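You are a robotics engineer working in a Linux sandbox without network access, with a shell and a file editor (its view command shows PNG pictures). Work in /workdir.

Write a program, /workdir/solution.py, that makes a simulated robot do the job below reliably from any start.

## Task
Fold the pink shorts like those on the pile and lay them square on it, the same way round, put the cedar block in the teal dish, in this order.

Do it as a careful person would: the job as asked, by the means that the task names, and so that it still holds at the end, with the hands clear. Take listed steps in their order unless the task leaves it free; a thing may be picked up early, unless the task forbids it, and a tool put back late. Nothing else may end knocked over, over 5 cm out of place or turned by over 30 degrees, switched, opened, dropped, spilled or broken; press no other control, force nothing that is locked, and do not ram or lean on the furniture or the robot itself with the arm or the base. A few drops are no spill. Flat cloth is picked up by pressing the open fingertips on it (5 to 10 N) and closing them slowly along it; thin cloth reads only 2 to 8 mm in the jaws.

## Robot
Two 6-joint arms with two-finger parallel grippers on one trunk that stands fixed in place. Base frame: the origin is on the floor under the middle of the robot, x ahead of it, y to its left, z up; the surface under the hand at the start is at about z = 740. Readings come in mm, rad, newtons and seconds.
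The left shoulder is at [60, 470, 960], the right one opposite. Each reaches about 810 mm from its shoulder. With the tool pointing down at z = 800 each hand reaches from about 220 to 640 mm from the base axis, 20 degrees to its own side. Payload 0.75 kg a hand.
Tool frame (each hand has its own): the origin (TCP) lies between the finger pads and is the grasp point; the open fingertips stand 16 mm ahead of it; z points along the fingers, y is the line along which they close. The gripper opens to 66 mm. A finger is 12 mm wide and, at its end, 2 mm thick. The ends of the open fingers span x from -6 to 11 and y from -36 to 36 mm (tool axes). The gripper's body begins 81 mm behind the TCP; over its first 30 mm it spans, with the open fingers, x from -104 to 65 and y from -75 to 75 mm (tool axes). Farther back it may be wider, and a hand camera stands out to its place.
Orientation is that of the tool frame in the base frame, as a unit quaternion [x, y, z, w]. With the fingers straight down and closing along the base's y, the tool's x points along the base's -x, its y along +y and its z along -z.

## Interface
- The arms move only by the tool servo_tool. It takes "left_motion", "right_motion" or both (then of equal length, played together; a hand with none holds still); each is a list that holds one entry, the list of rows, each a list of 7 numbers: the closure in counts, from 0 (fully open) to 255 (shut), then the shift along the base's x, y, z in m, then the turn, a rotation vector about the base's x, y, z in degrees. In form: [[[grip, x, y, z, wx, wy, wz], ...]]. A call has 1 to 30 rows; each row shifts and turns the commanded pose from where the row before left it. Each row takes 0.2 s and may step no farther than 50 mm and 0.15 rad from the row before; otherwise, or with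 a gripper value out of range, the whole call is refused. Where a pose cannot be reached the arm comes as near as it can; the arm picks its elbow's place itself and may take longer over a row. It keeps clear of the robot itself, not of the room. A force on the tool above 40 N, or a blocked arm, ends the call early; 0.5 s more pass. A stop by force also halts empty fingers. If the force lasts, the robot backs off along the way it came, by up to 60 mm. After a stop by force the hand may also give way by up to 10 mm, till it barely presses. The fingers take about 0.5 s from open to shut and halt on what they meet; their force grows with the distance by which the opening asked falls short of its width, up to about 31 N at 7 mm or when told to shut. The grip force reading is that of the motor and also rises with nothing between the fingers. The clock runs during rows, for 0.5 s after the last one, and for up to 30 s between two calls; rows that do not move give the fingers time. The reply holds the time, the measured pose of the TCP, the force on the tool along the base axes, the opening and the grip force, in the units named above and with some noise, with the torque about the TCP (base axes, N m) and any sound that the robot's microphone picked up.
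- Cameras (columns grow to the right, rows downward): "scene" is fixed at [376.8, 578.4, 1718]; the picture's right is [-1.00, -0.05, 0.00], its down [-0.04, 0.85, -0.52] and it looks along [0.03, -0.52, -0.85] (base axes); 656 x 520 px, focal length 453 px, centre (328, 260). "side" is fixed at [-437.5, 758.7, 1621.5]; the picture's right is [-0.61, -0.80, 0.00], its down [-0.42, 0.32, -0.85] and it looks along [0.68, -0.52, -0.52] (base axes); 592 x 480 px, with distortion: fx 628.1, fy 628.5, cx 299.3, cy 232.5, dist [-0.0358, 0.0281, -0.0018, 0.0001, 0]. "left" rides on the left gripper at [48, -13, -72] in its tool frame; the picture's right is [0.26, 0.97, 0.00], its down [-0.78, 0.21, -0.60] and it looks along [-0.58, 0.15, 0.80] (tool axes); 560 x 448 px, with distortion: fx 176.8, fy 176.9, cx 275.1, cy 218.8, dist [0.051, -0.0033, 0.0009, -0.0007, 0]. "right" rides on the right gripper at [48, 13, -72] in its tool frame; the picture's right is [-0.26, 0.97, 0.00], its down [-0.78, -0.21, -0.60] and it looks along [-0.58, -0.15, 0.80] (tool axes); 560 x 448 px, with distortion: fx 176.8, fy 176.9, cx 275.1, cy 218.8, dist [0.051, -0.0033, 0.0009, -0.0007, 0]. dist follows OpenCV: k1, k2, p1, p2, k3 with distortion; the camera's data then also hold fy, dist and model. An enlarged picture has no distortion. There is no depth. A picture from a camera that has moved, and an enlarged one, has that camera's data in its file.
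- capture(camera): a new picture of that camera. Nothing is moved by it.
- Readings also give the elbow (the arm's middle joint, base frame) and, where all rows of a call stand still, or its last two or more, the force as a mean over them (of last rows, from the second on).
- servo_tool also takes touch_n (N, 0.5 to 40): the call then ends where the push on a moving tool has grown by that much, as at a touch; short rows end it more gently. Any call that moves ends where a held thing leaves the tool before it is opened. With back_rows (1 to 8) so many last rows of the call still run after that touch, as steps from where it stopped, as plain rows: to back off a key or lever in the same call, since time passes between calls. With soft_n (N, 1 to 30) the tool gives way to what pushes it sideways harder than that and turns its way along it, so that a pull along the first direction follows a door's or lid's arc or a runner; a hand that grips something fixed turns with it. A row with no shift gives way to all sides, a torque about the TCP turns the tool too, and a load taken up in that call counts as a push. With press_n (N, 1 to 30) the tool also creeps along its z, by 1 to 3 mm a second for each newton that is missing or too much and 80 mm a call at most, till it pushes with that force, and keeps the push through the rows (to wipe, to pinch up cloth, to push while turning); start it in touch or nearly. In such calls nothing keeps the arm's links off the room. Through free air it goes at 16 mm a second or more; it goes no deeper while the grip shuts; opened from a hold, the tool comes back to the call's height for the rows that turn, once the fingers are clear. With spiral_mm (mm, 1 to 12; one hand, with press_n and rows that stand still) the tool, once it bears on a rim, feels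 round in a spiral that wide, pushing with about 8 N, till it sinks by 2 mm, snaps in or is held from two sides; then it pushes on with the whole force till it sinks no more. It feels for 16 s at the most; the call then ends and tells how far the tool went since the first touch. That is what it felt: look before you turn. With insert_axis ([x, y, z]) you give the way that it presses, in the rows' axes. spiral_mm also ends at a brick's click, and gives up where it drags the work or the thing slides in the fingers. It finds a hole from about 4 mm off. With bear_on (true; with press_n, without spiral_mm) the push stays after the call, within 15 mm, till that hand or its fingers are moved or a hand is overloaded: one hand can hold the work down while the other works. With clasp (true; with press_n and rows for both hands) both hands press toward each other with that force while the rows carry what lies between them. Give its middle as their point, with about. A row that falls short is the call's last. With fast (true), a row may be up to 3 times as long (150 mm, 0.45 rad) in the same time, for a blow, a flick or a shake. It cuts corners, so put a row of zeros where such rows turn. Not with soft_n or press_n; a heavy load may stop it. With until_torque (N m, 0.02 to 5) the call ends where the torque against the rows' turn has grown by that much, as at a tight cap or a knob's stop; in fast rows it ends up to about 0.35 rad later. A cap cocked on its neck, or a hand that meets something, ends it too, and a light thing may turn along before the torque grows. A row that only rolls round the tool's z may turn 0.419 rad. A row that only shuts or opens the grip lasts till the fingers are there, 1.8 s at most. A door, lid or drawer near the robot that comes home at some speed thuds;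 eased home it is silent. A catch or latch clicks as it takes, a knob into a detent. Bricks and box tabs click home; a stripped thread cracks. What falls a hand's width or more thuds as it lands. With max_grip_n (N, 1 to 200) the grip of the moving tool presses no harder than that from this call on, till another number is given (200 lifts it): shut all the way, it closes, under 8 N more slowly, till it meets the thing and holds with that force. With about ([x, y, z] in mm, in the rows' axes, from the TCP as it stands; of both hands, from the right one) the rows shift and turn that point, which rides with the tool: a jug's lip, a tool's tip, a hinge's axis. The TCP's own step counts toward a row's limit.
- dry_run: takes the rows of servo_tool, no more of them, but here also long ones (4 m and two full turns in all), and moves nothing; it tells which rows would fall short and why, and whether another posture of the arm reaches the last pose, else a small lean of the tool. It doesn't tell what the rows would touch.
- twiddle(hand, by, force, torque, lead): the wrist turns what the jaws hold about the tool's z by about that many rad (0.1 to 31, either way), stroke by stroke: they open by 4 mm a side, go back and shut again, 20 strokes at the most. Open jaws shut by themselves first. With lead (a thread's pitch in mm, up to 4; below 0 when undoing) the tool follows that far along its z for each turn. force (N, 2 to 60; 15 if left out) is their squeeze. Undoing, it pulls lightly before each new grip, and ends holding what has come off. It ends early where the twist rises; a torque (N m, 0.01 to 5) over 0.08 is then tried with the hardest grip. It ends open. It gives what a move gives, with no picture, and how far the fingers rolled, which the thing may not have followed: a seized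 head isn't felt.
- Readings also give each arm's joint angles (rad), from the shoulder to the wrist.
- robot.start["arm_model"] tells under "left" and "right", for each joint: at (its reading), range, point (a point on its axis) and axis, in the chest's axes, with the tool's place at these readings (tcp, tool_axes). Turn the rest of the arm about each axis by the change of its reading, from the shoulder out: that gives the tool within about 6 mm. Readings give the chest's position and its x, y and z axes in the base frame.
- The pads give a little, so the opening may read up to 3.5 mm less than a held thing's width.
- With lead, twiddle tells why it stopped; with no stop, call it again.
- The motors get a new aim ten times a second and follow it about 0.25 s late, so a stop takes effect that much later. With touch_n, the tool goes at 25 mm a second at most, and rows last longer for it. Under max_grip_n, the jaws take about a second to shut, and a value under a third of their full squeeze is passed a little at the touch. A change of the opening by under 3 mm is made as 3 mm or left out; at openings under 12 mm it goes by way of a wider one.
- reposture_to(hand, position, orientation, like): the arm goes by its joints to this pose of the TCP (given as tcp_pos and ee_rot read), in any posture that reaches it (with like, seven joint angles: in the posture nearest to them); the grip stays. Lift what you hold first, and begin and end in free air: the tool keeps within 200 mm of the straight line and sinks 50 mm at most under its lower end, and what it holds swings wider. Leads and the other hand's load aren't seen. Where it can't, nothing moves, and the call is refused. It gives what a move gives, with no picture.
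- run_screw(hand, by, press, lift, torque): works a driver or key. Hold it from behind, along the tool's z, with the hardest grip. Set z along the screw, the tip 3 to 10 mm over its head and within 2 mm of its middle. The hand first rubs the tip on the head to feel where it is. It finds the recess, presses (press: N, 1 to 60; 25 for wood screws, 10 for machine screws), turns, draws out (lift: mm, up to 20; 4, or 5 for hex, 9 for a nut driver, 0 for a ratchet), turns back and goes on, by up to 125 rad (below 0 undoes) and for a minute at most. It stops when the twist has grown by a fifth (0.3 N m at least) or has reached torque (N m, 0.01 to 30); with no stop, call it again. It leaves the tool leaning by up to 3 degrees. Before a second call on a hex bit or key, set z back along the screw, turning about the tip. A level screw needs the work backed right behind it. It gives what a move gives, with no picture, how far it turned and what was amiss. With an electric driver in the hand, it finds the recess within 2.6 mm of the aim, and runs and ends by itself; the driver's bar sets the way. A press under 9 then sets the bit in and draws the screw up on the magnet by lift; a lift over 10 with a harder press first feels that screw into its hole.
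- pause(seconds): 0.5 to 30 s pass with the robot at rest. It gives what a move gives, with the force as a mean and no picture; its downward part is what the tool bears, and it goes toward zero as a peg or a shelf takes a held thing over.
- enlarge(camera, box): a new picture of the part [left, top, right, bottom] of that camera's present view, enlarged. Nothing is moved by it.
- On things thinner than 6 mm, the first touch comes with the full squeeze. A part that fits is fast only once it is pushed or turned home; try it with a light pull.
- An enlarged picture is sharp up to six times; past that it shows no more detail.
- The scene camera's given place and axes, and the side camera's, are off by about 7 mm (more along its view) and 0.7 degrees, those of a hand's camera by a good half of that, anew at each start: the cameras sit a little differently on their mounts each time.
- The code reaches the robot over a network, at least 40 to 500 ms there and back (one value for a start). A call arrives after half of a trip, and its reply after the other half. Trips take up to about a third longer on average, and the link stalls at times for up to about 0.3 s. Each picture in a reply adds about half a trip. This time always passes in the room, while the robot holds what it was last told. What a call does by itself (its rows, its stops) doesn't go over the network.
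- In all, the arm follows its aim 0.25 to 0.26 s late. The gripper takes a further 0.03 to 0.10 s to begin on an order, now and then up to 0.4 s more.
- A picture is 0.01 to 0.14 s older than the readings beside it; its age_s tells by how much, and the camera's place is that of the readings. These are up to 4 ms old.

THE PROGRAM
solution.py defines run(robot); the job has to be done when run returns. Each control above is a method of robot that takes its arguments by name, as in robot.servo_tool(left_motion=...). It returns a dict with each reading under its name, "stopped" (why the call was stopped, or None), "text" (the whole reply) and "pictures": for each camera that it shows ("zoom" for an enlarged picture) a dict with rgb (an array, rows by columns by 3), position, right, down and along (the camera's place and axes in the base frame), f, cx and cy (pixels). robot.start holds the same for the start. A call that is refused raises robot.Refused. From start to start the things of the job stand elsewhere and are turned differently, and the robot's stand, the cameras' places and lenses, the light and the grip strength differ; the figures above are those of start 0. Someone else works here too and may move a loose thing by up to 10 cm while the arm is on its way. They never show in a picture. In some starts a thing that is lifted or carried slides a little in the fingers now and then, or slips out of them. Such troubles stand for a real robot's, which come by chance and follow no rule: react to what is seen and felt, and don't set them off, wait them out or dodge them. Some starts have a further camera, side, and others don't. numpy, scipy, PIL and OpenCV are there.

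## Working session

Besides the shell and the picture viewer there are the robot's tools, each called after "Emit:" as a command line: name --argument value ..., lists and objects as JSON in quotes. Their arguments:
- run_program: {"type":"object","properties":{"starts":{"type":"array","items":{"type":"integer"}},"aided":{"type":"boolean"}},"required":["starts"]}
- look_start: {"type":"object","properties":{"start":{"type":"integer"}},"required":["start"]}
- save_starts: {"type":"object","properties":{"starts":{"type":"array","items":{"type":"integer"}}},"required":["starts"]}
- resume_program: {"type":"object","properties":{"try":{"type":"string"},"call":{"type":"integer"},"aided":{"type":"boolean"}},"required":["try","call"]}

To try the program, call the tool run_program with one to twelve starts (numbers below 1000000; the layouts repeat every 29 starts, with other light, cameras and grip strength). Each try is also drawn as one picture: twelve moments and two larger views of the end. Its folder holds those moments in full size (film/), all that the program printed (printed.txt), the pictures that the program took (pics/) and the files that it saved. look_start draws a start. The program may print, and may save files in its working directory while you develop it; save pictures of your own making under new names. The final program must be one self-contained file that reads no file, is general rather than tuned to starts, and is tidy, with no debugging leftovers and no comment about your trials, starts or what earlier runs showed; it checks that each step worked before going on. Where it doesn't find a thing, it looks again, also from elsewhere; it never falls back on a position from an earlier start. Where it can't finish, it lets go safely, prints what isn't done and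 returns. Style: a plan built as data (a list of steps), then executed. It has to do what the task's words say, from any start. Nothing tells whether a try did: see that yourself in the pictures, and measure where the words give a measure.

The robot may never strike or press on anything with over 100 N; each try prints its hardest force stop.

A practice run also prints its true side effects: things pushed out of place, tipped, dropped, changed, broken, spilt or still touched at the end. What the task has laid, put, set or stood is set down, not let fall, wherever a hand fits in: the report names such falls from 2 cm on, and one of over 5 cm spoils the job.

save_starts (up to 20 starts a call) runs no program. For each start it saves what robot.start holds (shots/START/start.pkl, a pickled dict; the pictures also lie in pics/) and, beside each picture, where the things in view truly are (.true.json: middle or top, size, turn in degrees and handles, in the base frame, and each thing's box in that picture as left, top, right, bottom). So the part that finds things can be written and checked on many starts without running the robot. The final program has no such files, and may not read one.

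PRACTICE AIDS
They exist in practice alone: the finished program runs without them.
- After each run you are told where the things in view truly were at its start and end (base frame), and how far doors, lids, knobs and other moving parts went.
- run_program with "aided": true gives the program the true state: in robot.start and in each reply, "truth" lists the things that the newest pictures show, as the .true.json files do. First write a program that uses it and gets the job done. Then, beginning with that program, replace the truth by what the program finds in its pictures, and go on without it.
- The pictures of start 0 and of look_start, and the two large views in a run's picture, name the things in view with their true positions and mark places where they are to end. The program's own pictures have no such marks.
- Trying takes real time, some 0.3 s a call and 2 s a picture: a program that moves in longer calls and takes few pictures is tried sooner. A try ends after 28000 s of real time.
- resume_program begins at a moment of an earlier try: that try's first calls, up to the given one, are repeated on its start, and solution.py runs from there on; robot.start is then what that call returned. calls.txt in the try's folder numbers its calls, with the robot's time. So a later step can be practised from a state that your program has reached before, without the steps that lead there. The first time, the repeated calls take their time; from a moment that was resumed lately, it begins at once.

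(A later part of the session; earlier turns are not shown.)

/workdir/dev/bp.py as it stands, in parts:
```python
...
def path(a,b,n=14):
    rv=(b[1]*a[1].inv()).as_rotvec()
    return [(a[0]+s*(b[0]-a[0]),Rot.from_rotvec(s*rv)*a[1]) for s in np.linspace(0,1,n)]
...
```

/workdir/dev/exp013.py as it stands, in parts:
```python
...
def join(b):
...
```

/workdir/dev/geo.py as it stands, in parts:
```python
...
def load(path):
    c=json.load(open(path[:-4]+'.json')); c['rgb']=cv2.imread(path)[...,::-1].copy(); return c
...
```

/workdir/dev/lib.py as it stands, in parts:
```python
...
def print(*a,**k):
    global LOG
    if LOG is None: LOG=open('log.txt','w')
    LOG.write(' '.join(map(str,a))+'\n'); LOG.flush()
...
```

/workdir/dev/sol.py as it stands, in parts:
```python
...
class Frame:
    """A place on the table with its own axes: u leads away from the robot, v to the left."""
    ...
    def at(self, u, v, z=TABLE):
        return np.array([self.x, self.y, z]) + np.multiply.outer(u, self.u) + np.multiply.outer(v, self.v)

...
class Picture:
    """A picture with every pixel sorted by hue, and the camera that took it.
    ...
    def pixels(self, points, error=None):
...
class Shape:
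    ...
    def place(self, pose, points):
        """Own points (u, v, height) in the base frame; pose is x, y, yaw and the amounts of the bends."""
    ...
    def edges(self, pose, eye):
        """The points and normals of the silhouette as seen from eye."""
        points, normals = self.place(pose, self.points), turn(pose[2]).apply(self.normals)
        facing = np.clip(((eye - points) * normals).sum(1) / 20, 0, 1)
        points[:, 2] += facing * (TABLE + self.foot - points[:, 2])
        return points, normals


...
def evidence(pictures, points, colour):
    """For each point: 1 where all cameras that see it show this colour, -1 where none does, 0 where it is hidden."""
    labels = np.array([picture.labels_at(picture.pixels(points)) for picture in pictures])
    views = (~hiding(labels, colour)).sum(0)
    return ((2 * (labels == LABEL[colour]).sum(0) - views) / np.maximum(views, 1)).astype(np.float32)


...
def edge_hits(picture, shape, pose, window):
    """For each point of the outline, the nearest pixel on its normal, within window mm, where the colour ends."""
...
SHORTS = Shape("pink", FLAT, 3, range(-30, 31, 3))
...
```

```bash
cd /workdir; python3 - <<'E'
import sys,glob,numpy as np,cv2
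sys.path.insert(0,'/workdir/dev')
from geo import load
import sol as m
from scipy.optimize import least_squares
for s,tx,ty,x,y,yaw in ((349,668,-10,344,-514,-82),(351,668,90,357,-421,-90),(354,718,40,372,-447,-83),(355,718,40,361,-450,-88),(346,668,-10,374,-497,-86)):
    d=f'/workdir/runs/053_start{s}/pics/'
    for cam,n in (('scene','004'),('side','005')):
        fs=sorted(glob.glob(d+f'*_{cam}.png'))
        if not fs: continue
        p=m.Picture(cam,load(d+f'{n}_{cam}.png'),np.zeros(6)); pose=np.array([tx,ty,0.])
        for w in (30,18,10,7):
            f,px,out,sc=m.edge_hits(p,m.SHORTS,pose,w)
            def r(e):
                pts=m.SHORTS.edges(pose,p.place)[0][f]; mi=((p.pixels(pts,e)-px)*out).sum(1)/np.hypot(1,sc*w/5)
                return np.concatenate([e/np.repeat([.5,5.],3),0.6*np.sign(mi)*np.sqrt(np.log1p(mi*mi))])
            p.error=least_squares(r,p.error).x
        S=m.Picture(cam,load(fs[-1]),p.error); F=m.Frame(x,y,yaw+90); o=[]
        U,V=np.meshgrid(np.arange(200,-200,-1.),np.arange(220,-240,-1.),indexing='ij')
        for z in (770,780,790,800):
            e=(m.evidence([S],F.at(U,V,z),'pink')>0).astype(np.uint8); e=cv2.morphologyEx(e,cv2.MORPH_OPEN,np.ones((5,5)))
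            k,lab,st,_=cv2.connectedComponentsWithStats(e)
            if k<2: continue
            e=lab==1+st[1:,4].argmax(); o.append(f"z{z}: near {-U[e].min()-139:.0f} left {V[e].max()-158.5:.0f}")
        print(s,cam,S.place.round(),' | '.join(o))
E
cmp solution.py dev/final_053.py && python3 -m py_compile solution.py && echo unchanged-and-compiles
grep -nE "open\(|truth|pickle|imwrite|np\.load|import os|note\(" solution.py
```

```text
349 scene [ 243.  513. 1662.] z770: near 9 left -2 | z780: near 7 left 8 | z790: near 5 left 16 | z800: near 3 left 26
349 side [-296. -653. 1867.] z770: near -8 left -6 | z780: near -3 left -8 | z790: near 1 left -8 | z800: near 6 left -10
351 scene [ 629.  634. 1669.] z770: near 20 left 0 | z780: near 15 left 10 | z790: near 10 left 20 | z800: near 5 left 30
351 side [ 705. -556. 1696.] z770: near 22 left 8 | z780: near 17 left 4 | z790: near 11 left 0 | z800: near 6 left -2
354 scene [ 773.  587. 1606.] z770: near 26 left -10 | z780: near 18 left -0 | z790: near 10 left 10 | z800: near 2 left 20
354 side [ 350. -590. 1606.] z770: near -135 left -2 | z780: near -135 left -6 | z790: near -135 left -10 | z800: near -134 left -12
355 scene [ 327. -715. 1506.] z770: near 3 left 22 | z780: near 2 left 16 | z790: near 0 left 10 | z800: near -1 left 4
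355 side [  223. -1400.  1821.] z770: near 5 left 28 | z780: near 5 left 18 | z790: near 5 left 6 | z800: near 5 left -4
346 scene [ 528. -588. 1708.] z770: near 23 left -4 | z780: near 20 left -6 | z790: near 17 left -8 | z800: near 13 left -12
346 side [  632. -1237.  2125.] z770: near 24 left 4 | z780: near 21 left -2 | z790: near 19 left -8 | z800: near 16 left -16
unchanged-and-compiles
```

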